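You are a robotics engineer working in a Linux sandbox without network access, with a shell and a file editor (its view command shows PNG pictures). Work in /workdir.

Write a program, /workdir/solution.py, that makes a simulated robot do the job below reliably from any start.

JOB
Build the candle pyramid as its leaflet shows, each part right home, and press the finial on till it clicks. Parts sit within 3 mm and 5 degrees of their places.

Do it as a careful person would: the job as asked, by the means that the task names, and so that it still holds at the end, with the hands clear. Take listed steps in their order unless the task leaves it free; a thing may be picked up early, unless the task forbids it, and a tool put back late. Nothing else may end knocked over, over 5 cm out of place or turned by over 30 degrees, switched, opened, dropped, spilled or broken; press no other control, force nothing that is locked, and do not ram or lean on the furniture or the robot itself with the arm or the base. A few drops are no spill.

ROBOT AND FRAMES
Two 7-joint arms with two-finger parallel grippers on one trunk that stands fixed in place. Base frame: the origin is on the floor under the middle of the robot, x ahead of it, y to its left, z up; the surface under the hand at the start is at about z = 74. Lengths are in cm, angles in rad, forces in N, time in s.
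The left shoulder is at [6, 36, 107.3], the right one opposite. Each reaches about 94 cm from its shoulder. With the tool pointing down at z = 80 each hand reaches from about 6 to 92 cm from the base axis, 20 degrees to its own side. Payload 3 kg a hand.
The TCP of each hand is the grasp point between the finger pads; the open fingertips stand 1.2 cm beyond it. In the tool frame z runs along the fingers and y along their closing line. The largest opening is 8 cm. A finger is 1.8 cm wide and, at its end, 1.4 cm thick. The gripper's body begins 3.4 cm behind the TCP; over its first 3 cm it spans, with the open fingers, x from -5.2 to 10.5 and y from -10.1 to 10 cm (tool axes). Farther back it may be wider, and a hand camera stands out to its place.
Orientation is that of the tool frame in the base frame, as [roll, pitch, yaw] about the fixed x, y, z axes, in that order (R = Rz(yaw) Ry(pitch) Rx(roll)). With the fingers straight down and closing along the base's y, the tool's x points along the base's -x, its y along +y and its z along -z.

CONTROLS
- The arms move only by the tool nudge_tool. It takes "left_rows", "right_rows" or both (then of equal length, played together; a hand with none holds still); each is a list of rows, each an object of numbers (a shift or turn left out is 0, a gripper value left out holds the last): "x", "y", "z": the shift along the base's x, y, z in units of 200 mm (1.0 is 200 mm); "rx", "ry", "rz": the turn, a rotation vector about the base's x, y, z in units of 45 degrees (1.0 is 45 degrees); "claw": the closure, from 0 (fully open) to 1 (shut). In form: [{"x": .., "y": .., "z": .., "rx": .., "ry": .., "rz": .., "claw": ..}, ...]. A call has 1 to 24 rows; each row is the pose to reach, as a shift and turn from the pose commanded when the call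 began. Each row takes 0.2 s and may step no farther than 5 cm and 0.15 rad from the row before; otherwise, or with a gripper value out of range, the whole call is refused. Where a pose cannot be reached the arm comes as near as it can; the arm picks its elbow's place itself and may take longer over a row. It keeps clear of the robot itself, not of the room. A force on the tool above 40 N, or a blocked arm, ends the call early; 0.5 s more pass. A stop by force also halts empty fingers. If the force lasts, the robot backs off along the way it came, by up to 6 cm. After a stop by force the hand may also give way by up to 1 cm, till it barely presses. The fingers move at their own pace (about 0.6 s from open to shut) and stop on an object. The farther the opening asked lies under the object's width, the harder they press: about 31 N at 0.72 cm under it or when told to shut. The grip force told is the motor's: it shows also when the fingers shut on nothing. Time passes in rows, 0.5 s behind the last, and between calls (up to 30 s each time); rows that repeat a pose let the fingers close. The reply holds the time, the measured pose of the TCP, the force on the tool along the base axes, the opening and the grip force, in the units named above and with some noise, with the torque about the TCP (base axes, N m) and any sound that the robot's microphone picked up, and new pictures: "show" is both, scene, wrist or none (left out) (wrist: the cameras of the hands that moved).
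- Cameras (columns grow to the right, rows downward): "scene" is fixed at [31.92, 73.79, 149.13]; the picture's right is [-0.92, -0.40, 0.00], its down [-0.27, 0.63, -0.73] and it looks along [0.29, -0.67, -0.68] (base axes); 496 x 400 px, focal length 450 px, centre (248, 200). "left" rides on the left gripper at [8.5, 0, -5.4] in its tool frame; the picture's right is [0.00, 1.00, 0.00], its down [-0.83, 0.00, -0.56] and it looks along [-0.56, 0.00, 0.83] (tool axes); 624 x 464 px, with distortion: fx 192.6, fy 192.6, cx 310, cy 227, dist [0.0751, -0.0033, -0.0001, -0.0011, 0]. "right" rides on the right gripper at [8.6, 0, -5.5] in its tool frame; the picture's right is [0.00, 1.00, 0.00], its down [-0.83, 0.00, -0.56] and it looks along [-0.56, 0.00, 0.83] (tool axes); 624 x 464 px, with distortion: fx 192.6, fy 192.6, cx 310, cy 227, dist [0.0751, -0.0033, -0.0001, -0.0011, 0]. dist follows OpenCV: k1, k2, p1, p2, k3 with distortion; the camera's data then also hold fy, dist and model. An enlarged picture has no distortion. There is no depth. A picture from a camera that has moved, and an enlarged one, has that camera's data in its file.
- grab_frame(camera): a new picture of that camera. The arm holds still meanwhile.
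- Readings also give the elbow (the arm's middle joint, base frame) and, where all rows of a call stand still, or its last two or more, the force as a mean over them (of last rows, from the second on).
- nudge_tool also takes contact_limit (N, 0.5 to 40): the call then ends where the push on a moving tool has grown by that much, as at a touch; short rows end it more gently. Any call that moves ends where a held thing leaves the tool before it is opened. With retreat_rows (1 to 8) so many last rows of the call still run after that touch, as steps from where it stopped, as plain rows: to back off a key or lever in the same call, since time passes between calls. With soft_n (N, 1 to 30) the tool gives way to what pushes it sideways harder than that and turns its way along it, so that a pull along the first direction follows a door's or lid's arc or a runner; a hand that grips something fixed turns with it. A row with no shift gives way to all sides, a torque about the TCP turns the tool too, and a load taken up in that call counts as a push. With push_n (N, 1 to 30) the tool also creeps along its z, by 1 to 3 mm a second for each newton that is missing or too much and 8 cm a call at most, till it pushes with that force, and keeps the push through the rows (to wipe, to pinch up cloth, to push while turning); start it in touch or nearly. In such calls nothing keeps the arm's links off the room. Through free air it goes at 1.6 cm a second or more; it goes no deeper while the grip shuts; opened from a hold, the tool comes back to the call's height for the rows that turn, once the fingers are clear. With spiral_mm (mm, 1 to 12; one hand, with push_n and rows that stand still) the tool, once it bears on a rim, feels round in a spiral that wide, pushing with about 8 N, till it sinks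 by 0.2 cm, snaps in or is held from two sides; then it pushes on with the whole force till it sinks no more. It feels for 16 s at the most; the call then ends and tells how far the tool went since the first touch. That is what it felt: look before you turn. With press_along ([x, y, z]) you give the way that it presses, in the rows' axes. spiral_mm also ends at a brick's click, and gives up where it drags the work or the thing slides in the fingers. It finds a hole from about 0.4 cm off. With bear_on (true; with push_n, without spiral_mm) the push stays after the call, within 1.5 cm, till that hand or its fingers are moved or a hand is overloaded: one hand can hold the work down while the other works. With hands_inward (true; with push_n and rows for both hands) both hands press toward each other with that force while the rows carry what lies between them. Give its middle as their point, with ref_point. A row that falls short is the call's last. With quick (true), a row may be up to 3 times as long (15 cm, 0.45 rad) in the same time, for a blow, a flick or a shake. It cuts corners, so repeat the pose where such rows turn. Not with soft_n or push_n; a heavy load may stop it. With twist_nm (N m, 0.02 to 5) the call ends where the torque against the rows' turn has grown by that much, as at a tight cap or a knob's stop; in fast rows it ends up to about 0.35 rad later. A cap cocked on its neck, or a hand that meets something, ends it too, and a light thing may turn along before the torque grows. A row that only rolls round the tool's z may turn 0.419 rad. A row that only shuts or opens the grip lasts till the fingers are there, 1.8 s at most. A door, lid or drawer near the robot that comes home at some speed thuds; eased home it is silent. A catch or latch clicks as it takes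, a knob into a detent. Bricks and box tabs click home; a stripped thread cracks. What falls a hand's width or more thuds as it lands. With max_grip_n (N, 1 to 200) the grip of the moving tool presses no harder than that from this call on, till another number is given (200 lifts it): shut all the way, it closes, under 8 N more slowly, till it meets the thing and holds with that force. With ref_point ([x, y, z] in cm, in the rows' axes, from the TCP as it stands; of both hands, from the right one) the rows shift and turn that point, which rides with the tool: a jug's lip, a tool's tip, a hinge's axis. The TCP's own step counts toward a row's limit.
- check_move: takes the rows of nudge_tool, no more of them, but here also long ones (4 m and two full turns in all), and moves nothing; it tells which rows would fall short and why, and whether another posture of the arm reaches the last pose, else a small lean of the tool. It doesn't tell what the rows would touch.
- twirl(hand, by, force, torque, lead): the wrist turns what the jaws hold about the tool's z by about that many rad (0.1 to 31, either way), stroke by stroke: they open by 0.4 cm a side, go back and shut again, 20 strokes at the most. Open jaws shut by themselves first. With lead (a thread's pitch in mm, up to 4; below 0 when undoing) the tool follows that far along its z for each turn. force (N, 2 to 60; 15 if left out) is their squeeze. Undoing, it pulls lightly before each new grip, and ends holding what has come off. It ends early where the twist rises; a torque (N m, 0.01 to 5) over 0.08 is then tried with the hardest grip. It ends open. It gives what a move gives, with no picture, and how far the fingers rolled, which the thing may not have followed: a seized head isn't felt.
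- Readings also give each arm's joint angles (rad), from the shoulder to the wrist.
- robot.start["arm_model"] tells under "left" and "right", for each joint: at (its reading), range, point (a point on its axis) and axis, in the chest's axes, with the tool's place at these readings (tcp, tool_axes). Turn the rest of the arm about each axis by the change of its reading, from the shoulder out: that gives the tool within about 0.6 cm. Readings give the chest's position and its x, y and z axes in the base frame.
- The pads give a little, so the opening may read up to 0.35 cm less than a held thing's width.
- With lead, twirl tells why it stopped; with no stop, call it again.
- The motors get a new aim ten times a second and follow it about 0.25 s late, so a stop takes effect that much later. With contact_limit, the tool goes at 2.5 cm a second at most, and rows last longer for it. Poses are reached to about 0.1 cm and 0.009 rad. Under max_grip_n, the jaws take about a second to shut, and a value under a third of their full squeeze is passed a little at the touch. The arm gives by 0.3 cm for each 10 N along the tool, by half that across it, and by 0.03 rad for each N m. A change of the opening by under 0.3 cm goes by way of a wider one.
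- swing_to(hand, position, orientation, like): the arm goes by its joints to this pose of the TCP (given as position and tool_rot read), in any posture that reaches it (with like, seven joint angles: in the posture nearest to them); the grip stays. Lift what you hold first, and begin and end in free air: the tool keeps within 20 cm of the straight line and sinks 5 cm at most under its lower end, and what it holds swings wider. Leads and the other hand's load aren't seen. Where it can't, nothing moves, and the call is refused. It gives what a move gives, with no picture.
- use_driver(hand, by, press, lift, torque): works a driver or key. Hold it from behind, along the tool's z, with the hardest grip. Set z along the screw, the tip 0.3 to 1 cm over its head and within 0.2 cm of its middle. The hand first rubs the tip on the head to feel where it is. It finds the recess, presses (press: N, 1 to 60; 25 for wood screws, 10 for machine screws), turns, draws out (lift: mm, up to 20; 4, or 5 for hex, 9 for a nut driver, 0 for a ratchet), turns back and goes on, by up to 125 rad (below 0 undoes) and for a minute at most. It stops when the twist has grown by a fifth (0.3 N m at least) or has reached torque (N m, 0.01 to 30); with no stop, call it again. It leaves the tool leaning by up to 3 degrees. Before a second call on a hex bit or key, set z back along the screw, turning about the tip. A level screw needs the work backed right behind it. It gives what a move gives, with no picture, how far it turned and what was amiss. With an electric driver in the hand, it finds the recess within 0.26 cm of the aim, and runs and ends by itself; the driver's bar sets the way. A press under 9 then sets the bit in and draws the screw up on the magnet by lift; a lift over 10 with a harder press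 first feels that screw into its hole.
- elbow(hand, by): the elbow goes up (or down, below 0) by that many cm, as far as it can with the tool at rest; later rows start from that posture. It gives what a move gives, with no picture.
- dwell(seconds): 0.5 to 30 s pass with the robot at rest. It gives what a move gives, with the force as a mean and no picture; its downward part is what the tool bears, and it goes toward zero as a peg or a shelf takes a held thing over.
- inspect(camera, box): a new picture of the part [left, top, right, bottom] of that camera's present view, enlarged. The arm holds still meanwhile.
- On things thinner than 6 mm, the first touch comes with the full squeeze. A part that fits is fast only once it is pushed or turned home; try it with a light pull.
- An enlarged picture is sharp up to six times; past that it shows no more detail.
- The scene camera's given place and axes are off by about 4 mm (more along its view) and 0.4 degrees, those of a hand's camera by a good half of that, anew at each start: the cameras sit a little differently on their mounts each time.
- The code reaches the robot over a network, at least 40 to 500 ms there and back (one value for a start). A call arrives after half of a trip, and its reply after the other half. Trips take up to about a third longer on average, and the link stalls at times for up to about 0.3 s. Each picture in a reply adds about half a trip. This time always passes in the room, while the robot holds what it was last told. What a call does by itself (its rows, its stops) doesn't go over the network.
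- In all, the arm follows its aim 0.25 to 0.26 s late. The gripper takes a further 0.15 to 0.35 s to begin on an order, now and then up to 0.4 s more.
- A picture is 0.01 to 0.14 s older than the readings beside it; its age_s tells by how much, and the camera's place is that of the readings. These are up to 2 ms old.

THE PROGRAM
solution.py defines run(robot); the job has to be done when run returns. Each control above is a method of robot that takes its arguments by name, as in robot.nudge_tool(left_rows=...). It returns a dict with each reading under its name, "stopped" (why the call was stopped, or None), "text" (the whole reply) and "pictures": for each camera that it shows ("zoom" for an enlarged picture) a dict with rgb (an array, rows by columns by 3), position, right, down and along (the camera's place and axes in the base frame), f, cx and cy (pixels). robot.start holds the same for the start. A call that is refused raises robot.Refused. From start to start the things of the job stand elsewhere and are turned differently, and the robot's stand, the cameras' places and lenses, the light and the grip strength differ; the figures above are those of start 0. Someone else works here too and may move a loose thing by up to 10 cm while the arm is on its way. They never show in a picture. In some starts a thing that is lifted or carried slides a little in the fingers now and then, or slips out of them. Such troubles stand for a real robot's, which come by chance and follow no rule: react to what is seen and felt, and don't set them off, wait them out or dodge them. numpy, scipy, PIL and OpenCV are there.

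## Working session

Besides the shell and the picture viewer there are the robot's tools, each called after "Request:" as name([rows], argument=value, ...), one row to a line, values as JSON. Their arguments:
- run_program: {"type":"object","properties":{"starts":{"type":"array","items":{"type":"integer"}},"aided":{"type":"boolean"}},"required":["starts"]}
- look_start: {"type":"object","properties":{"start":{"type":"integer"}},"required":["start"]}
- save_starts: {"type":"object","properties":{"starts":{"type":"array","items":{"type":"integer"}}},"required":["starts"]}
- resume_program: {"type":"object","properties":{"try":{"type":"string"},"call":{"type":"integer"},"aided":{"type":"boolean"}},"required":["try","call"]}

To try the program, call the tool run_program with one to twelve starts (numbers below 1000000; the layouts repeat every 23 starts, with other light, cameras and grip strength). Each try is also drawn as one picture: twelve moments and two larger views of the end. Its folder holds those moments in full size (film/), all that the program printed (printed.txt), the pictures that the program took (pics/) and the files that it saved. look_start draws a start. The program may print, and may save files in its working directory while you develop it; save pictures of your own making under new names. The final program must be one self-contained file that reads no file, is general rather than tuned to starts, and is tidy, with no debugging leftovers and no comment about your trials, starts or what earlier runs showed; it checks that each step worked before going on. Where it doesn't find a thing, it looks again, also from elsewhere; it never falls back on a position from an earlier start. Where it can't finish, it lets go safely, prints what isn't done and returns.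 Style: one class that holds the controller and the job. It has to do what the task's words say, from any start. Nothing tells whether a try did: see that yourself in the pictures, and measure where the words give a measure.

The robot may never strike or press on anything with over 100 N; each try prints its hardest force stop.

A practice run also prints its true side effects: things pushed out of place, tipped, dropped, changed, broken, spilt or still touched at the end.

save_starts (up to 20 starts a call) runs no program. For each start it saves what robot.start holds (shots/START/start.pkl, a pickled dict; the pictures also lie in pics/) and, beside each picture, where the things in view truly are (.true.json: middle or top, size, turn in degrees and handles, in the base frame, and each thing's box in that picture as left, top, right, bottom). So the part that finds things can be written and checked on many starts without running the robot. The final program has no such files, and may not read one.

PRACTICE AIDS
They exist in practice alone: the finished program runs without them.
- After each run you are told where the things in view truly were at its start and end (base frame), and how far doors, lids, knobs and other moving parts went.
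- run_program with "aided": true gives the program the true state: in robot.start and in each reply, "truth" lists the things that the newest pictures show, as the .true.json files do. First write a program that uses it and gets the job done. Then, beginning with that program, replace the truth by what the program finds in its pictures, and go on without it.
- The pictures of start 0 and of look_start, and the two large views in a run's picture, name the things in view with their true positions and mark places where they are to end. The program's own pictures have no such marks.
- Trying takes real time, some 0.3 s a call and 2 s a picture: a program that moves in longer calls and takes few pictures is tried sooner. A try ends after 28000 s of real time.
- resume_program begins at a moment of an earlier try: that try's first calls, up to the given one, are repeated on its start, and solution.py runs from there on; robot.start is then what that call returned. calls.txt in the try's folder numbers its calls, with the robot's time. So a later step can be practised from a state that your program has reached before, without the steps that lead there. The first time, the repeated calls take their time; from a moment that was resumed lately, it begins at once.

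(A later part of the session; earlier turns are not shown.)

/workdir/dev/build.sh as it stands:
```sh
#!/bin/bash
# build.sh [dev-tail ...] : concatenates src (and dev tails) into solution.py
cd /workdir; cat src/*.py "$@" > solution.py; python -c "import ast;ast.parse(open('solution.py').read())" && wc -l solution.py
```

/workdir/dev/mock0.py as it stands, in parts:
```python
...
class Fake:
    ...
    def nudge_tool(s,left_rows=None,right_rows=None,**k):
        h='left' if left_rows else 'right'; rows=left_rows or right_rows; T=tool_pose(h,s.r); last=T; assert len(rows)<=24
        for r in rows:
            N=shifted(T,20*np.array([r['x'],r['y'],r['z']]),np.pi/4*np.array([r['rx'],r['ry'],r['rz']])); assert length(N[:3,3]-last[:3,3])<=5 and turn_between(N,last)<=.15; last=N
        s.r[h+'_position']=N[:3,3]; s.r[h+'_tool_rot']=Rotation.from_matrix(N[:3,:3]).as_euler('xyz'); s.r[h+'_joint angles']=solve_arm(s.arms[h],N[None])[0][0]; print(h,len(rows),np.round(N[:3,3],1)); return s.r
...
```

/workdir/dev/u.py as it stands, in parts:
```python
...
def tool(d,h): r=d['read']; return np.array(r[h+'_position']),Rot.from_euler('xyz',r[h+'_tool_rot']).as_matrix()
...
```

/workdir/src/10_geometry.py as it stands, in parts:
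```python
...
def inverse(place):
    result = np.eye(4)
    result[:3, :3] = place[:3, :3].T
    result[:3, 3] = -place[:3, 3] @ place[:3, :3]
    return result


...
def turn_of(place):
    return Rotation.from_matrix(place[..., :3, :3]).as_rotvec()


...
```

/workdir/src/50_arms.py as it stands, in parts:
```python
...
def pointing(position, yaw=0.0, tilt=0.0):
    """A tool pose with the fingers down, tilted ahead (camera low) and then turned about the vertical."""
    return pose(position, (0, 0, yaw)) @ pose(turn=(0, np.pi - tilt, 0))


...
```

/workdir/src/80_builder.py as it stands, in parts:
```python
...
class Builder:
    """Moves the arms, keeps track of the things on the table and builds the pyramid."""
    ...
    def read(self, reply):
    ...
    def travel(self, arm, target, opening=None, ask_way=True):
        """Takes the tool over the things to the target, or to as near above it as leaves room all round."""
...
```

Request:
run_program(starts=[12,13,14,15,16,17,18,19,20,21,22,23])

```text
start 12: the program ran to its end; ended at 83 s after 43 calls; force stops 0; side effects: none; picture: runs/013_start12/film.png
truly, at the start (base frame, cm): pyramid base middle [72.8, 13.0, 76.6], turned -180.0 degrees; turntable middle [75.5, 47.5, 83.4], turned -90.0 degrees; wooden fir tree middle [56.8, 39.9, 77.0], turned -118.0 degrees; wooden toadstool middle [92.8, 37.5, 76.3], turned -156.0 degrees; wooden acorn middle [64.3, 51.4, 77.5], turned 97.0 degrees; candle middle [86.0, 51.0, 78.1], turned -90.0 degrees; candle middle [86.0, 45.5, 78.1], turned -90.0 degrees; candle middle [86.0, 40.0, 78.1], turned -90.0 degrees; candle middle [86.0, 34.5, 78.1], turned -90.0 degrees; turned pillar middle [73.5, 34.5, 81.9], turned -90.0 degrees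; turned pillar middle [79.5, 34.5, 81.9], turned -90.0 degrees; bridge bar middle [77.4, -25.6, 75.5], turned -110.0 degrees; vane hub middle [66.8, -33.3, 74.9], turned -38.0 degrees; vane middle [61.5, -7.2, 76.7], turned -90.0 degrees; vane middle [66.7, -7.2, 76.7], turned -90.0 degrees; vane middle [71.9, -7.3, 76.7], turned -90.0 degrees
truly, at the end (base frame, cm): pyramid base middle [72.8, 13.0, 76.6], turned -180.0 degrees; turntable middle [75.5, 47.5, 83.4], turned -90.0 degrees; wooden fir tree middle [56.8, 39.9, 77.0], turned -118.0 degrees; wooden toadstool middle [92.8, 37.5, 76.3], turned -156.0 degrees; wooden acorn middle [64.3, 51.4, 77.5], turned 97.0 degrees; candle middle [86.0, 51.0, 78.1], turned -90.0 degrees; candle middle [86.0, 45.5, 78.1], turned -90.0 degrees; candle middle [86.0, 40.0, 78.1], turned -90.0 degrees; candle middle [86.0, 34.5, 78.1], turned -90.0 degrees; turned pillar middle [73.5, 34.5, 81.9], turned -90.0 degrees; turned pillar middle [79.5, 34.5, 81.9], turned -90.0 degrees; bridge bar middle [77.4, -25.6, 75.5], turned -110.0 degrees; vane hub middle [66.8, -33.3, 74.9], turned -38.0 degrees; vane middle [61.5, -7.2, 76.7], turned -90.0 degrees; vane middle [66.7, -7.2, 76.7], turned -90.0 degrees; vane middle [71.9, -7.3, 76.7], turned -90.0 degrees
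left True [-8. 20. 26.] [-0.7  0.4  0.9  1.9 -0.2  0.6 -0.4]; left True [ -8. -20.  26.] [ 0.3  0.7  0.4  1.3 -0.6  1.2  1.5]; right True [-22.  -0.  26.] [ 0.5  0.5  0.4  1.6 -0.6  1.   1.6]; right True [ -0. -22.  26.] [-0.1  0.9  0.8  1.3 -0.4  1.1 -0.9]; [[[-1.4,0.0,0.3,3],[0.3,0.3,-0.3,7],[0.4,0.3,-0.3,2],[0.4,0.4,1.0,2],[0.6,-0.3,-20.0]],[[-0.7,-0.4,-1.7,6],[0.0,0.2,0.4,5],[0.1,0.3,0.4,4],[0.4,0.3,0.6,7],[-1.0,-1.3,-20.4]]] cpu 5

start 13: the program ran to its end; ended at 66 s after 39 calls; force stops 0; side effects: none; picture: runs/013_start13/film.png
truly, at the start (base frame, cm): pyramid base middle [65.5, -3.6, 76.6], turned -91.0 degrees; turntable middle [65.5, 27.5, 83.4], turned -90.0 degrees; wooden fir tree middle [56.7, 12.2, 77.9], turned -46.0 degrees; wooden toadstool middle [88.5, 20.9, 76.3], turned -23.0 degrees; wooden acorn middle [46.4, 27.3, 76.6], turned -78.0 degrees; candle middle [76.0, 31.0, 78.1], turned -90.0 degrees; candle middle [76.0, 25.5, 78.1], turned -90.0 degrees; candle middle [76.0, 20.0, 78.1], turned -90.0 degrees; candle middle [76.0, 14.5, 78.1], turned -90.0 degrees; turned pillar middle [63.5, 14.5, 81.9], turned -90.0 degrees; turned pillar middle [69.5, 14.5, 81.9], turned -90.0 degrees; bridge bar middle [64.5, -45.0, 75.6], turned -103.0 degrees; vane hub middle [53.4, -44.9, 75.8], turned -61.0 degrees; vane middle [46.1, -28.8, 74.9], turned -88.0 degrees; vane middle [48.0, -9.4, 74.7], turned 64.0 degrees; vane middle [84.2, -6.8, 74.7], turned -28.0 degrees
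truly, at the end (base frame, cm): pyramid base middle [65.5, -3.6, 76.6], turned -91.0 degrees; turntable middle [65.5, 27.5, 83.4], turned -90.0 degrees; wooden fir tree middle [56.7, 12.2, 77.9], turned -46.0 degrees; wooden toadstool middle [88.5, 20.9, 76.3], turned -23.0 degrees; wooden acorn middle [46.4, 27.3, 76.6], turned -78.0 degrees; candle middle [76.0, 31.0, 78.1], turned -90.0 degrees; candle middle [76.0, 25.5, 78.1], turned -90.0 degrees; candle middle [76.0, 20.0, 78.1], turned -90.0 degrees; candle middle [76.0, 14.5, 78.1], turned -90.0 degrees; turned pillar middle [63.5, 14.5, 81.9], turned -90.0 degrees; turned pillar middle [69.5, 14.5, 81.9], turned -90.0 degrees; bridge bar middle [64.5, -45.0, 75.6], turned -103.0 degrees; vane hub middle [53.4, -44.9, 75.8], turned -61.0 degrees; vane middle [46.1, -28.8, 74.9], turned -88.0 degrees; vane middle [84.2, -6.8, 74.7], turned -28.0 degrees; vane middle [66.6, -27.5, 76.7], turned -90.0 degrees
left True [-0. 22. 26.] [-0.3  0.5  0.7  1.8 -0.2  0.7 -0.6]; left True [-20.  -8.  26.] [ 0.5  0.4  0.4  1.8 -0.5  0.9  1.5]; right True [  8. -20.  26.] [-0.   0.5  0.3  1.6  0.2  1.1 -1.8]; right True [  8. -20.  26.] [-0.   0.5  0.3  1.6  0.2  1.1 -1.8]; [[[0.3,0.0,1.2,7],[0.3,-0.3,-0.5,4],[0.5,-0.4,0.3,7],[-0.8,0.7,-0.1,6],[0.2,0.5,-20.1]],[[0.0,-0.3,1.5,6],[-0.5,-0.3,-0.6,9],[0.4,-0.5,-0.3,7],[0.1,-0.6,0.0,6],[-0.5,0.4,-20.4]]] cpu 5

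start 14: the program ran to its end; ended at 74 s after 42 calls; force stops 0; side effects: none; picture: runs/013_start14/film.png
truly, at the start (base frame, cm): pyramid base middle [66.0, 5.0, 76.6], turned -90.0 degrees; turntable middle [63.6, 36.3, 83.4], turned 154.0 degrees; wooden fir tree middle [54.8, 49.8, 77.0], turned 107.0 degrees; wooden toadstool middle [49.4, 27.7, 77.2], turned 139.0 degrees; wooden acorn middle [48.9, 16.5, 76.6], turned -13.0 degrees; candle middle [76.0, 41.0, 78.1], turned -90.0 degrees; candle middle [76.0, 35.5, 78.1], turned -90.0 degrees; candle middle [76.0, 30.0, 78.1], turned -90.0 degrees; candle middle [76.0, 24.5, 78.1], turned -90.0 degrees; turned pillar middle [63.5, 24.5, 81.9], turned -90.0 degrees; turned pillar middle [69.5, 24.5, 81.9], turned -90.0 degrees; bridge bar middle [60.5, -39.7, 75.4], turned 84.0 degrees; vane hub middle [76.9, -37.2, 75.6], turned -152.0 degrees; vane middle [48.3, 4.5, 74.7], turned 105.0 degrees; vane middle [46.0, -23.7, 74.7], turned 84.0 degrees; vane middle [61.8, -18.7, 76.7], turned -91.0 degrees
truly, at the end (base frame, cm): pyramid base middle [66.0, 5.0, 76.6], turned -90.0 degrees; turntable middle [63.6, 36.3, 83.4], turned 154.0 degrees; wooden fir tree middle [54.8, 49.8, 77.0], turned 107.0 degrees; wooden toadstool middle [49.4, 27.7, 77.2], turned 139.0 degrees; wooden acorn middle [48.9, 16.5, 76.6], turned -13.0 degrees; candle middle [76.0, 41.0, 78.1], turned -90.0 degrees; candle middle [76.0, 35.5, 78.1], turned -90.0 degrees; candle middle [76.0, 30.0, 78.1], turned -90.0 degrees; candle middle [76.0, 24.5, 78.1], turned -90.0 degrees; turned pillar middle [63.5, 24.5, 81.9], turned -90.0 degrees; turned pillar middle [69.5, 24.5, 81.9], turned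 -90.0 degrees; bridge bar middle [60.5, -39.7, 75.4], turned 84.0 degrees; vane hub middle [76.9, -37.2, 75.6], turned -152.0 degrees; vane middle [48.3, 4.5, 74.7], turned 105.0 degrees; vane middle [46.0, -23.7, 74.7], turned 84.0 degrees; vane middle [61.8, -18.7, 76.7], turned -91.0 degrees
left True [-8. 20. 26.] [ 0.   0.1  0.3  2.2  0.2  0.5 -0.6]; left True [ -8. -20.  26.] [ 0.7  0.7 -0.   1.3 -0.4  1.1  1.6]; right True [-22.  -0.  26.] [ 0.3  0.2  0.5  2.  -0.5  0.7  1.1]; right True [  8. -20.  26.] [-0.2  0.7  0.8  1.4 -0.2  1.2 -1.4]; [[[-0.4,-0.8,0.9,5],[-0.5,-0.3,-0.8,3],[-0.4,-0.2,0.3,3],[0.0,1.0,-0.4,7],[0.3,-0.2,-20.1]],[[-0.6,0.3,0.6,3],[0.5,-0.4,0.2,2],[0.0,-0.1,-0.3,2],[-0.4,-0.2,0.6,2],[0.6,0.0,-20.5]]] cpu 5

start 15: the program ran to its end; ended at 71 s after 39 calls; force stops 0; side effects: none; picture: runs/013_start15/film.png
truly, at the start (base frame, cm): pyramid base middle [66.0, 0.0, 76.6], turned -90.0 degrees; turntable middle [63.0, 32.2, 83.4], turned -179.0 degrees; wooden fir tree middle [58.0, 16.4, 77.9], turned 44.0 degrees; wooden toadstool middle [47.5, 8.7, 76.3], turned 50.0 degrees; wooden acorn middle [46.3, 20.9, 76.6], turned 55.0 degrees; candle middle [76.0, 36.0, 78.1], turned -90.0 degrees; candle middle [76.0, 30.5, 78.1], turned -90.0 degrees; candle middle [76.0, 25.0, 78.1], turned -90.0 degrees; candle middle [76.0, 19.5, 78.1], turned -90.0 degrees; turned pillar middle [63.5, 19.5, 81.9], turned -90.0 degrees; turned pillar middle [69.5, 19.5, 81.9], turned -90.0 degrees; bridge bar middle [68.2, -40.5, 75.6], turned -127.0 degrees; vane hub middle [46.4, -46.5, 74.9], turned 138.0 degrees; vane middle [51.0, -22.5, 76.7], turned -90.0 degrees; vane middle [56.2, -22.5, 76.7], turned -90.0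 degrees; vane middle [48.5, -1.3, 74.7], turned 60.0 degrees
truly, at the end (base frame, cm): pyramid base middle [66.0, 0.0, 76.6], turned -90.0 degrees; turntable middle [63.0, 32.2, 83.4], turned -179.0 degrees; wooden fir tree middle [58.0, 16.4, 77.9], turned 44.0 degrees; wooden toadstool middle [47.5, 8.7, 76.3], turned 50.0 degrees; wooden acorn middle [46.3, 20.9, 76.6], turned 55.0 degrees; candle middle [76.0, 36.0, 78.1], turned -90.0 degrees; candle middle [76.0, 30.5, 78.1], turned -90.0 degrees; candle middle [76.0, 25.0, 78.1], turned -90.0 degrees; candle middle [76.0, 19.5, 78.1], turned -90.0 degrees; turned pillar middle [63.5, 19.5, 81.9], turned -90.0 degrees; turned pillar middle [69.5, 19.5, 81.9], turned -90.0 degrees; bridge bar middle [68.2, -40.5, 75.6], turned -127.0 degrees; vane hub middle [46.4, -46.5, 74.9], turned 138.0 degrees; vane middle [51.0, -22.5, 76.7], turned -90.0 degrees; vane middle [56.2, -22.5, 76.7], turned -90.0 degrees; vane middle [48.5, -1.3, 74.7], turned 60.0 degrees
left True [-8. 21. 26.] [ 0.2  0.2  0.2  2.1  0.2  0.5 -0.5]; left True [-20.  -8.  26.] [ 0.7  0.3  0.1  1.9 -0.4  0.7  1. ]; right True [  8. -20.  26.] [ 0.   0.5  0.3  1.5  0.2  1.1 -1.7]; right True [  8. -20.  26.] [ 0.   0.5  0.3  1.5  0.2  1.1 -1.7]; [[[-1.1,0.2,0.5,5],[0.5,0.9,0.5,4],[0.4,-0.3,0.3,4],[0.5,-0.3,-0.8,6],[0.9,0.2,-20.9]],[[-0.4,0.5,0.6,7],[0.8,-0.5,0.1,5],[-0.4,-0.1,0.6,6],[-0.1,0.0,-0.3,5],[0.4,0.3,-18.7]]] cpu 6

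start 16: the program ran to its end; ended at 67 s after 39 calls; force stops 0; side effects: none; picture: runs/013_start16/film.png
truly, at the start (base frame, cm): pyramid base middle [64.3, 6.4, 76.6], turned 173.0 degrees; turntable middle [86.2, 19.8, 82.9], turned 175.0 degrees; wooden fir tree middle [48.4, 15.9, 77.0], turned -71.0 degrees; wooden toadstool middle [68.4, 43.9, 77.2], turned 176.0 degrees; wooden acorn middle [48.7, 25.2, 77.5], turned -74.0 degrees; candle middle [76.0, 41.0, 78.1], turned -90.0 degrees; candle middle [76.0, 35.5, 78.1], turned -90.0 degrees; candle middle [76.0, 30.0, 78.1], turned -90.0 degrees; candle middle [76.0, 24.5, 78.1], turned -90.0 degrees; turned pillar middle [63.5, 24.5, 81.9], turned -90.0 degrees; turned pillar middle [69.5, 24.5, 81.9], turned -90.0 degrees; bridge bar middle [70.9, -37.9, 75.4], turned -122.0 degrees; vane hub middle [48.6, -25.6, 75.8], turned -125.0 degrees; vane middle [47.1, -13.8, 75.2], turned 104.0 degrees; vane middle [55.8, -43.4, 74.7], turned 170.0 degrees; vane middle [61.4, -17.5, 76.7], turned -90.0 degrees
truly, at the end (base frame, cm): pyramid base middle [64.3, 6.4, 76.6], turned 173.0 degrees; turntable middle [86.2, 19.8, 82.9], turned 175.0 degrees; wooden fir tree middle [48.4, 15.9, 77.0], turned -71.0 degrees; wooden toadstool middle [68.4, 43.9, 77.2], turned 176.0 degrees; wooden acorn middle [48.7, 25.2, 77.5], turned -74.0 degrees; candle middle [76.0, 41.0, 78.1], turned -90.0 degrees; candle middle [76.0, 35.5, 78.1], turned -90.0 degrees; candle middle [76.0, 30.0, 78.1], turned -90.0 degrees; candle middle [76.0, 24.5, 78.1], turned -90.0 degrees; turned pillar middle [63.5, 24.5, 81.9], turned -90.0 degrees; turned pillar middle [69.5, 24.5, 81.9],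 turned -90.0 degrees; bridge bar middle [70.9, -37.9, 75.4], turned -122.0 degrees; vane hub middle [48.6, -25.6, 75.8], turned -125.0 degrees; vane middle [47.1, -13.8, 75.2], turned 104.0 degrees; vane middle [55.8, -43.4, 74.7], turned 170.0 degrees; vane middle [61.4, -17.5, 76.7], turned -90.0 degrees
left True [ 0. 22. 26.] [-0.6  0.4  0.8  2.  -0.   0.7 -0.9]; left True [-20.  -9.  26.] [ 0.1  0.2  0.6  2.1 -0.5  0.7  1. ]; right True [ 15. -16.  28.] [ 0.2  0.9  0.4  0.9  0.   1.5 -1.9]; right True [ 15. -16.  28.] [ 0.2  0.9  0.4  0.9  0.   1.5 -1.9]; [[[0.7,-0.8,-0.8,2],[-0.3,-0.1,-0.8,2],[-0.2,-0.4,0.2,2],[1.1,0.4,0.0,2],[-0.1,-0.7,-19.7]],[[0.0,0.4,-0.6,5],[0.4,-0.3,-0.9,6],[-0.5,0.3,0.8,6],[0.0,0.0,0.3,10],[-0.4,-0.1,-19.6]]] cpu 5

start 17: the program ran to its end; ended at 86 s after 40 calls; force stops 0; side effects: none; picture: runs/013_start17/film.png
truly, at the start (base frame, cm): pyramid base middle [70.2, 10.1, 76.6], turned -88.0 degrees; turntable middle [91.5, 43.1, 82.5], turned -107.0 degrees; wooden fir tree middle [60.6, 47.8, 77.9], turned 178.0 degrees; wooden toadstool middle [71.4, 40.4, 77.2], turned -171.0 degrees; wooden acorn middle [56.4, 25.2, 77.5], turned 164.0 degrees; candle middle [81.0, 46.0, 78.1], turned -90.0 degrees; candle middle [81.0, 40.5, 78.1], turned -90.0 degrees; candle middle [81.0, 35.0, 78.1], turned -90.0 degrees; candle middle [81.0, 29.5, 78.1], turned -90.0 degrees; turned pillar middle [68.5, 29.5, 81.9], turned -90.0 degrees; turned pillar middle [74.5, 29.5, 81.9], turned -90.0 degrees; bridge bar middle [75.4, -22.3, 75.6], turned -3.0 degrees; vane hub middle [69.8, -38.5, 74.9], turned 140.0 degrees; vane middle [49.4, -13.5, 74.7], turned -90.0 degrees; vane middle [61.2, -12.5, 76.7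], turned -90.0 degrees; vane middle [66.4, -12.5, 76.7], turned -90.0 degrees
truly, at the end (base frame, cm): pyramid base middle [70.2, 10.1, 76.6], turned -88.0 degrees; turntable middle [91.5, 43.1, 82.5], turned -107.0 degrees; wooden fir tree middle [60.6, 47.8, 77.9], turned 178.0 degrees; wooden toadstool middle [71.4, 40.4, 77.2], turned -171.0 degrees; wooden acorn middle [56.4, 25.2, 77.5], turned 164.0 degrees; candle middle [81.0, 46.0, 78.1], turned -90.0 degrees; candle middle [81.0, 40.5, 78.1], turned -90.0 degrees; candle middle [81.0, 35.0, 78.1], turned -90.0 degrees; candle middle [81.0, 29.5, 78.1], turned -90.0 degrees; turned pillar middle [68.5, 29.5, 81.9], turned -90.0 degrees; turned pillar middle [74.5, 29.5, 81.9], turned -90.0 degrees; bridge bar middle [75.4, -22.3, 75.6], turned -3.0 degrees; vane hub middle [69.8, -38.5, 74.9], turned 140.0 degrees; vane middle [49.4, -13.5, 74.7], turned -90.0 degrees; vane middle [61.2, -12.5, 76.7], turned -90.0 degrees; vane middle [66.4, -12.5, 76.7], turned -90.0 degrees
left True [-15.  16.  26.] [ 0.1  0.1  0.2  2.2  0.3  0.6 -0.7]; left True [ -9. -20.  26.] [ 0.7  0.6 -0.1  1.3 -0.3  1.1  1.5]; right True [  8. -20.  26.] [ 0.1  0.8  0.4  1.1  0.   1.5 -2. ]; right True [-20.  -8.  26.] [ 0.6  0.3  0.2  2.   0.   0.5 -0.2]; [[[-0.6,-0.2,-0.4,4],[0.0,-0.5,-1.8,6],[-0.8,0.4,0.7,6],[-0.3,-0.8,-0.5,5],[0.0,0.1,-18.9]],[[-1.7,2.3,-0.3,4],[1.1,0.1,0.3,4],[-0.4,-1.2,-0.5,5],[0.6,-0.7,0.2,5],[-1.1,-0.2,-20.0]]] cpu 5

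start 18: the program ran to its end; ended at 69 s after 38 calls; force stops 0; side effects: none; picture: runs/013_start18/film.png
truly, at the start (base frame, cm): pyramid base middle [65.2, 9.3, 76.6], turned -89.0 degrees; turntable middle [91.6, 40.4, 82.5], turned 71.0 degrees; wooden fir tree middle [50.2, 56.3, 75.0], turned 126.0 degrees; wooden toadstool middle [57.6, 54.0, 76.3], turned 124.0 degrees; wooden acorn middle [54.0, 48.3, 77.5], turned -176.0 degrees; candle middle [76.0, 46.0, 78.1], turned -90.0 degrees; candle middle [76.0, 40.5, 78.1], turned -90.0 degrees; candle middle [76.0, 35.0, 78.1], turned -90.0 degrees; candle middle [76.0, 29.5, 78.1], turned -90.0 degrees; turned pillar middle [63.5, 29.5, 81.9], turned -90.0 degrees; turned pillar middle [69.5, 29.5, 81.9], turned -90.0 degrees; bridge bar middle [70.4, -29.0, 75.6], turned 111.0 degrees; vane hub middle [51.6, -39.3, 74.9], turned -33.0 degrees; vane middle [50.0, -12.4, 76.7], turned -90.0 degrees; vane middle [55.2, -12.4, 76.7], turned -90.0 degrees; vane middle [48.4, 4.0, 74.7], turned 79.0 degrees
truly, at the end (base frame, cm): pyramid base middle [65.2, 9.3, 76.6], turned -89.0 degrees; turntable middle [91.6, 40.4, 82.5], turned 71.0 degrees; wooden fir tree middle [50.2, 56.3, 75.0], turned 126.0 degrees; wooden toadstool middle [57.6, 54.0, 76.3], turned 124.0 degrees; wooden acorn middle [54.0, 48.3, 77.5], turned -176.0 degrees; candle middle [76.0, 46.0, 78.1], turned -90.0 degrees; candle middle [76.0, 40.5, 78.1], turned -90.0 degrees; candle middle [76.0, 35.0, 78.1], turned -90.0 degrees; candle middle [76.0, 29.5, 78.1], turned -90.0 degrees; turned pillar middle [63.5, 29.5, 81.9], turned -90.0 degrees; turned pillar middle [69.5, 29.5, 81.9], turned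 -90.0 degrees; bridge bar middle [70.4, -29.0, 75.6], turned 111.0 degrees; vane hub middle [51.6, -39.3, 74.9], turned -33.0 degrees; vane middle [50.0, -12.4, 76.7], turned -90.0 degrees; vane middle [55.2, -12.4, 76.7], turned -90.0 degrees; vane middle [48.4, 4.0, 74.7], turned 79.0 degrees
left True [-19.  36.  35.] [-0.2 -0.2  0.   2.3  0.   1.  -0.2]; left True [-16. -15.  26.] [ 0.2  0.3  0.5  1.9 -0.6  0.9  1.4]; right True [  8. -20.  26.] [ 0.2  0.6  0.4  1.4  0.1  1.1 -1.6]; right True [  8. -20.  26.] [ 0.2  0.6  0.4  1.4  0.1  1.1 -1.6]; [[[1.3,0.3,0.4,7],[-0.9,-1.3,-0.8,5],[0.0,0.5,0.1,5],[0.0,0.5,1.0,11],[1.4,-0.6,-19.8]],[[-1.2,-1.8,0.0,3],[0.2,0.9,0.2,4],[0.2,0.8,0.3,3],[-0.3,-0.2,-0.7,7],[-1.2,0.5,-20.4]]] cpu 5

start 19: the program ran to its end; ended at 65 s after 41 calls; force stops 0; side effects: none; picture: runs/013_start19/film.png
truly, at the start (base frame, cm): pyramid base middle [75.8, 11.4, 76.6], turned 2.0 degrees; turntable middle [68.3, 44.3, 83.4], turned 92.0 degrees; wooden fir tree middle [52.1, 45.6, 77.0], turned -97.0 degrees; wooden toadstool middle [63.5, 29.6, 77.2], turned 100.0 degrees; wooden acorn middle [56.3, 34.0, 77.5], turned -139.0 degrees; candle middle [82.6, 46.4, 78.1], turned -91.0 degrees; candle middle [82.5, 40.9, 78.1], turned -91.0 degrees; candle middle [82.4, 35.4, 78.1], turned -91.0 degrees; candle middle [82.3, 29.9, 78.1], turned -91.0 degrees; turned pillar middle [69.8, 30.1, 81.9], turned -91.0 degrees; turned pillar middle [75.8, 30.0, 81.9], turned -91.0 degrees; bridge bar middle [78.0, -34.4, 75.3], turned -94.0 degrees; vane hub middle [54.8, -23.5, 75.8], turned 167.0 degrees; vane middle [55.8, -13.0, 76.7], turned -90.0 degrees; vane middle [61.0, -13.0, 76.7], turned -90.0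 degrees; vane middle [66.2, -13.0, 76.7], turned -90.0 degrees
truly, at the end (base frame, cm): pyramid base middle [75.8, 11.4, 76.6], turned 2.0 degrees; turntable middle [68.3, 44.3, 83.4], turned 92.0 degrees; wooden fir tree middle [52.1, 45.6, 77.0], turned -97.0 degrees; wooden toadstool middle [63.5, 29.6, 77.2], turned 100.0 degrees; wooden acorn middle [56.3, 34.0, 77.5], turned -139.0 degrees; candle middle [82.6, 46.4, 78.1], turned -91.0 degrees; candle middle [82.5, 40.9, 78.1], turned -91.0 degrees; candle middle [82.4, 35.4, 78.1], turned -91.0 degrees; candle middle [82.3, 29.9, 78.1], turned -91.0 degrees; turned pillar middle [69.8, 30.1, 81.9], turned -91.0 degrees; turned pillar middle [75.8, 30.0, 81.9], turned -91.0 degrees; bridge bar middle [78.0, -34.4, 75.3], turned -94.0 degrees; vane hub middle [54.8, -23.5, 75.8], turned 167.0 degrees; vane middle [55.8, -13.0, 76.7], turned -90.0 degrees; vane middle [61.0, -13.0, 76.7], turned -90.0 degrees; vane middle [66.2, -13.0, 76.7], turned -90.0 degrees
left True [-15.  15.  26.] [-0.   0.2  0.3  2.1  0.2  0.6 -0.7]; left True [ -8. -20.  26.] [ 0.6  0.8 -0.1  1.  -0.3  1.2  1.4]; right True [-20.  -8.  26.] [ 0.4  0.5  0.4  1.7 -0.1  0.6 -0.1]; right True [  0. -22.  26.] [-0.   0.8  0.6  1.2 -0.1  1.2 -1.6]; [[[1.4,-1.1,-2.5,1],[-0.1,0.9,0.1,1],[-0.1,-0.6,-0.1,1],[-0.3,-0.8,1.1,1],[0.9,0.9,-20.7]],[[0.0,-1.0,0.3,11],[-0.1,-0.4,0.1,5],[-0.8,0.7,-0.8,6],[0.5,0.1,0.1,7],[-0.3,-0.5,-19.8]]] cpu 5

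start 20: the program ran to its end; ended at 68 s after 42 calls; force stops 0; side effects: none; picture: runs/013_start20/film.png
truly, at the start (base frame, cm): pyramid base middle [67.1, 3.6, 76.6], turned -85.0 degrees; turntable middle [86.8, 25.1, 82.5], turned 97.0 degrees; wooden fir tree middle [65.1, 37.1, 77.9], turned 44.0 degrees; wooden toadstool middle [72.2, 36.5, 77.2], turned 71.0 degrees; wooden acorn middle [58.1, 35.2, 77.5], turned -22.0 degrees; candle middle [76.0, 41.0, 78.1], turned -90.0 degrees; candle middle [76.0, 35.5, 78.1], turned -90.0 degrees; candle middle [76.0, 30.0, 78.1], turned -90.0 degrees; candle middle [76.0, 24.5, 78.1], turned -90.0 degrees; turned pillar middle [63.5, 24.5, 81.9], turned -90.0 degrees; turned pillar middle [69.5, 24.5, 81.9], turned -90.0 degrees; bridge bar middle [62.6, -40.3, 75.3], turned -125.0 degrees; vane hub middle [50.0, 9.5, 74.9], turned 70.0 degrees; vane middle [47.0, -21.5, 75.1], turned 54.0 degrees; vane middle [54.8, -17.6, 76.7], turned -93.0 degrees; vane middle [60.0, -17.9, 76.7], turned -93.0 degrees
truly, at the end (base frame, cm): pyramid base middle [67.1, 3.6, 76.6], turned -85.0 degrees; turntable middle [86.8, 25.1, 82.5], turned 97.0 degrees; wooden fir tree middle [65.1, 37.1, 77.9], turned 44.0 degrees; wooden toadstool middle [72.2, 36.5, 77.2], turned 71.0 degrees; wooden acorn middle [58.1, 35.2, 77.5], turned -22.0 degrees; candle middle [76.0, 41.0, 78.1], turned -90.0 degrees; candle middle [76.0, 35.5, 78.1], turned -90.0 degrees; candle middle [76.0, 30.0, 78.1], turned -90.0 degrees; candle middle [76.0, 24.5, 78.1], turned -90.0 degrees; turned pillar middle [63.5, 24.5, 81.9], turned -90.0 degrees; turned pillar middle [69.5, 24.5, 81.9], turned -90.0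 degrees; bridge bar middle [62.6, -40.3, 75.3], turned -125.0 degrees; vane hub middle [50.0, 9.5, 74.9], turned 70.0 degrees; vane middle [47.0, -21.5, 75.1], turned 54.0 degrees; vane middle [54.8, -17.6, 76.7], turned -93.0 degrees; vane middle [60.0, -17.9, 76.7], turned -93.0 degrees
left True [-8. 20. 26.] [ 0.1  0.2  0.2  2.1  0.2  0.5 -0.6]; left True [ -8. -20.  26.] [ 0.8  0.7 -0.1  1.2 -0.3  1.2  1.5]; right True [-22.   0.  26.] [ 0.3  0.3  0.5  2.  -0.4  0.6  0.5]; right True [  8. -20.  26.] [-0.2  0.7  0.7  1.4 -0.2  1.2 -1.5]; [[[0.9,0.4,0.3,4],[-0.6,-0.1,-0.5,4],[0.5,-0.1,0.7,10],[0.1,-0.1,-0.1,4],[-1.1,-0.6,-20.3]],[[0.0,0.7,0.4,7],[0.8,-0.4,0.1,5],[-0.1,-0.3,0.7,8],[-0.1,-0.4,-0.9,5],[0.5,-0.1,-20.6]]] cpu 5

start 21: the program ran to its end; ended at 75 s after 38 calls; force stops 0; side effects: none; picture: runs/013_start21/film.png
truly, at the start (base frame, cm): pyramid base middle [65.0, 10.6, 76.6], turned -91.0 degrees; turntable middle [85.8, 26.0, 82.9], turned 7.0 degrees; wooden fir tree middle [66.8, 41.2, 77.9], turned -131.0 degrees; wooden toadstool middle [49.3, 22.6, 76.3], turned 83.0 degrees; wooden acorn middle [57.3, 48.6, 77.5], turned -95.0 degrees; candle middle [76.0, 46.0, 78.1], turned -90.0 degrees; candle middle [76.0, 40.5, 78.1], turned -90.0 degrees; candle middle [76.0, 35.0, 78.1], turned -90.0 degrees; candle middle [76.0, 29.5, 78.1], turned -90.0 degrees; turned pillar middle [63.5, 29.5, 81.9], turned -90.0 degrees; turned pillar middle [69.5, 29.5, 81.9], turned -90.0 degrees; bridge bar middle [67.5, -33.8, 75.3], turned -69.0 degrees; vane hub middle [50.1, -36.4, 74.9], turned -109.0 degrees; vane middle [51.0, -20.2, 75.6], turned -82.0 degrees; vane middle [46.1, 10.5, 74.7], turned -98.0 degrees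; vane middle [61.4, -12.5, 76.7], turned -90.0 degrees
truly, at the end (base frame, cm): pyramid base middle [65.0, 10.6, 76.6], turned -91.0 degrees; turntable middle [85.8, 26.0, 82.9], turned 7.0 degrees; wooden fir tree middle [66.8, 41.2, 77.9], turned -131.0 degrees; wooden toadstool middle [49.3, 22.6, 76.3], turned 83.0 degrees; wooden acorn middle [57.3, 48.6, 77.5], turned -95.0 degrees; candle middle [76.0, 46.0, 78.1], turned -90.0 degrees; candle middle [76.0, 40.5, 78.1], turned -90.0 degrees; candle middle [76.0, 35.0, 78.1], turned -90.0 degrees; candle middle [76.0, 29.5, 78.1], turned -90.0 degrees; turned pillar middle [63.5, 29.5, 81.9], turned -90.0 degrees; turned pillar middle [69.5, 29.5, 81.9], turned -90.0 degrees; bridge bar middle [67.5, -33.8, 75.3], turned -69.0 degrees; vane hub middle [50.1, -36.4, 74.9], turned -109.0 degrees; vane middle [51.0, -20.2, 75.6], turned -82.0 degrees; vane middle [46.1, 10.5, 74.7], turned -98.0 degrees; vane middle [61.4, -12.5, 76.7], turned -90.0 degrees
left True [-19.  35.  36.] [-0.3 -0.2  0.   2.3  0.   1.1 -0.2]; left True [-16. -15.  26.] [ 0.2  0.3  0.5  1.9 -0.6  0.8  1.4]; right True [  8. -20.  26.] [ 0.2  0.6  0.3  1.4  0.1  1.1 -1.6]; right True [  8. -20.  26.] [ 0.2  0.6  0.3  1.4  0.1  1.1 -1.6]; [[[0.7,-2.0,-0.9,6],[-0.4,0.1,-0.6,8],[-0.7,0.4,0.8,4],[-0.4,0.3,-0.1,7],[0.7,-0.3,-19.4]],[[-1.1,0.6,-0.6,4],[0.3,0.1,0.7,7],[0.5,0.1,-0.3,4],[-0.5,-0.6,-0.1,4],[-0.5,-0.2,-20.1]]] cpu 5

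start 22: the program ran to its end; ended at 72 s after 43 calls; force stops 0; side effects: none; picture: runs/013_start22/film.png
truly, at the start (base frame, cm): pyramid base middle [66.7, 5.2, 76.6], turned -88.0 degrees; turntable middle [63.9, 36.4, 83.4], turned -179.0 degrees; wooden fir tree middle [50.7, 24.7, 77.9], turned 44.0 degrees; wooden toadstool middle [86.0, 44.9, 76.3], turned 33.0 degrees; wooden acorn middle [54.5, 46.4, 76.6], turned 84.0 degrees; candle middle [75.5, 40.1, 78.1], turned -88.0 degrees; candle middle [75.7, 34.6, 78.1], turned -88.0 degrees; candle middle [75.9, 29.1, 78.1], turned -88.0 degrees; candle middle [76.2, 23.6, 78.1], turned -88.0 degrees; turned pillar middle [63.7, 23.1, 81.9], turned -88.0 degrees; turned pillar middle [69.7, 23.4, 81.9], turned -88.0 degrees; bridge bar middle [69.5, -30.0, 75.6], turned 0.0 degrees; vane hub middle [48.1, -34.5, 75.8], turned 124.0 degrees; vane middle [47.5, 0.9, 74.7], turned 102.0 degrees; vane middle [56.2, -17.5, 76.7], turned -90.0 degrees; vane middle [61.4, -17.5, 76.7], turned -90.0 degrees
truly, at the end (base frame, cm): pyramid base middle [66.7, 5.2, 76.6], turned -88.0 degrees; turntable middle [63.9, 36.4, 83.4], turned -179.0 degrees; wooden fir tree middle [50.7, 24.7, 77.9], turned 44.0 degrees; wooden toadstool middle [86.0, 44.9, 76.3], turned 33.0 degrees; wooden acorn middle [54.5, 46.4, 76.6], turned 84.0 degrees; candle middle [75.5, 40.1, 78.1], turned -88.0 degrees; candle middle [75.7, 34.6, 78.1], turned -88.0 degrees; candle middle [75.9, 29.1, 78.1], turned -88.0 degrees; candle middle [76.2, 23.6, 78.1], turned -88.0 degrees; turned pillar middle [63.7, 23.1, 81.9], turned -88.0 degrees; turned pillar middle [69.7, 23.4, 81.9], turned -88.0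 degrees; bridge bar middle [69.5, -30.0, 75.6], turned 0.0 degrees; vane hub middle [48.1, -34.5, 75.8], turned 124.0 degrees; vane middle [47.5, 0.9, 74.7], turned 102.0 degrees; vane middle [56.2, -17.5, 76.7], turned -90.0 degrees; vane middle [61.4, -17.5, 76.7], turned -90.0 degrees
left True [-9. 20. 26.] [ 0.   0.2  0.2  2.1  0.2  0.5 -0.6]; left True [ -8. -20.  26.] [ 0.8  0.7 -0.1  1.3 -0.4  1.1  1.5]; right True [-22.   0.  26.] [ 0.3  0.3  0.4  2.  -0.5  0.7  1.1]; right True [  8. -20.  26.] [-0.2  0.8  0.8  1.4 -0.2  1.2 -1.4]; [[[1.9,0.0,1.7,5],[-0.3,-0.4,-0.4,7],[0.3,1.1,-0.4,5],[-1.0,-0.4,0.3,5],[0.0,1.3,-19.7]],[[-0.6,-2.3,-2.2,5],[-0.1,0.2,0.7,5],[1.2,0.8,0.2,4],[-0.5,-0.2,1.1,7],[-0.1,1.3,-21.1]]] cpu 6

start 23: the program ran to its end; ended at 63 s after 38 calls; force stops 0; side effects: none; picture: runs/013_start23/film.png
truly, at the start (base frame, cm): pyramid base middle [66.0, 10.0, 76.6], turned -90.0 degrees; turntable middle [64.7, 42.2, 83.4], turned -71.0 degrees; wooden fir tree middle [63.1, 23.9, 77.0], turned -2.0 degrees; wooden toadstool middle [49.3, 40.0, 77.2], turned 90.0 degrees; wooden acorn middle [51.1, 17.4, 76.6], turned 68.0 degrees; candle middle [77.3, 46.9, 78.1], turned -93.0 degrees; candle middle [77.0, 41.4, 78.1], turned -93.0 degrees; candle middle [76.6, 35.9, 78.1], turned -93.0 degrees; candle middle [76.3, 30.4, 78.1], turned -93.0 degrees; turned pillar middle [63.8, 31.2, 81.9], turned -93.0 degrees; turned pillar middle [69.8, 30.8, 81.9], turned -93.0 degrees; bridge bar middle [73.9, -27.9, 75.6], turned 132.0 degrees; vane hub middle [60.1, -41.6, 74.9], turned 46.0 degrees; vane middle [46.1, -18.8, 75.1], turned -138.0 degrees; vane middle [56.2, -12.5, 76.7], turned -90.0 degrees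; vane middle [71.8, -12.4, 75.6], turned 156.0 degrees
truly, at the end (base frame, cm): pyramid base middle [66.0, 10.0, 76.6], turned -90.0 degrees; turntable middle [64.7, 42.2, 83.4], turned -71.0 degrees; wooden fir tree middle [63.1, 23.9, 77.0], turned -2.0 degrees; wooden toadstool middle [49.3, 40.0, 77.2], turned 90.0 degrees; wooden acorn middle [51.1, 17.4, 76.6], turned 68.0 degrees; candle middle [77.3, 46.9, 78.1], turned -93.0 degrees; candle middle [77.0, 41.4, 78.1], turned -93.0 degrees; candle middle [76.6, 35.9, 78.1], turned -93.0 degrees; candle middle [76.3, 30.4, 78.1], turned -93.0 degrees; turned pillar middle [63.8, 31.2, 81.9], turned -93.0 degrees; turned pillar middle [69.8, 30.8, 81.9], turned -93.0 degrees; bridge bar middle [73.9, -27.9, 75.6], turned 132.0 degrees; vane hub middle [60.1, -41.6, 74.9], turned 46.0 degrees; vane middle [46.1, -18.8, 75.1], turned -138.0 degrees; vane middle [56.2, -12.5, 76.7], turned -90.0 degrees; vane middle [71.8, -12.4, 75.6], turned 156.0 degrees
left True [-20.  36.  35.] [-0.2 -0.2 -0.   2.3 -0.   1.  -0.2]; left True [-16. -15.  26.] [ 0.3  0.3  0.4  1.9 -0.6  0.9  1.3]; right True [  8. -20.  26.] [ 0.1  0.7  0.4  1.3  0.1  1.2 -1.5]; right True [  8. -20.  26.] [ 0.1  0.7  0.4  1.3  0.1  1.2 -1.5]; [[[-0.1,0.6,0.0,4],[-0.9,-0.3,0.5,8],[0.7,-0.3,-0.8,5],[-0.8,-0.3,-0.5,6],[-0.5,0.0,-19.9]],[[-1.4,-0.5,0.4,10],[1.5,0.5,0.7,5],[-0.6,-0.5,-0.5,9],[0.2,0.2,-0.4,7],[-0.4,0.4,-21.5]]] cpu 5
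```

```bash
cd /workdir && cat > dev/tail_noise.py <<'E'


def run(robot):
    b=Builder(robot); a=b.arms[1]; tgt=pointing((62,-10,100),.5,.3); b.travel(a,tgt)
    def series(name,f,n=8):
        T0=a.tool.copy(); o=[]
        for k in range(n):
            b.read(f(k)); o.append(np.r_[10*(a.tool[:3,3]-T0[:3,3]),1000*turn_of(a.tool@inverse(T0))])
        o=np.array(o); print(name,*['%s:%s'%(c,' '.join(('%.1f' if i<3 else '%.0f')%v for v in o[:,i])) for i,c in enumerate('xyzabc')],'j3',round(a.joints[2],3),sep=' | ')
    go=lambda rows,**k: robot.nudge_tool(right_rows=rows,**k)
    series('dwell',lambda k:robot.dwell(seconds=.5),6)
    series('zero',lambda k:go([{},{}]))
    series('x+.1mm',lambda k:go([{'x':.0005}]*2),12)
    series('y+.3mm',lambda k:go([{'y':.0015}]*2),10)
    series('z-2mm',lambda k:go([{'z':-.005},{'z':-.01}]),10)
    series('z-2mm cl',lambda k:go([{'z':-.005},{'z':-.01}],contact_limit=4),10)
    series('rz+2mrad',lambda k:go([{'rz':.002/.785}]*2),8)
    series('updown',lambda k:go([{'z':(-1)**k*.0075*i} for i in range(1,8)]),10)
    series('dwell',lambda k:robot.dwell(seconds=.5),4)
E
dev/build.sh dev/tail_noise.py
```

```text
1153 solution.py
```

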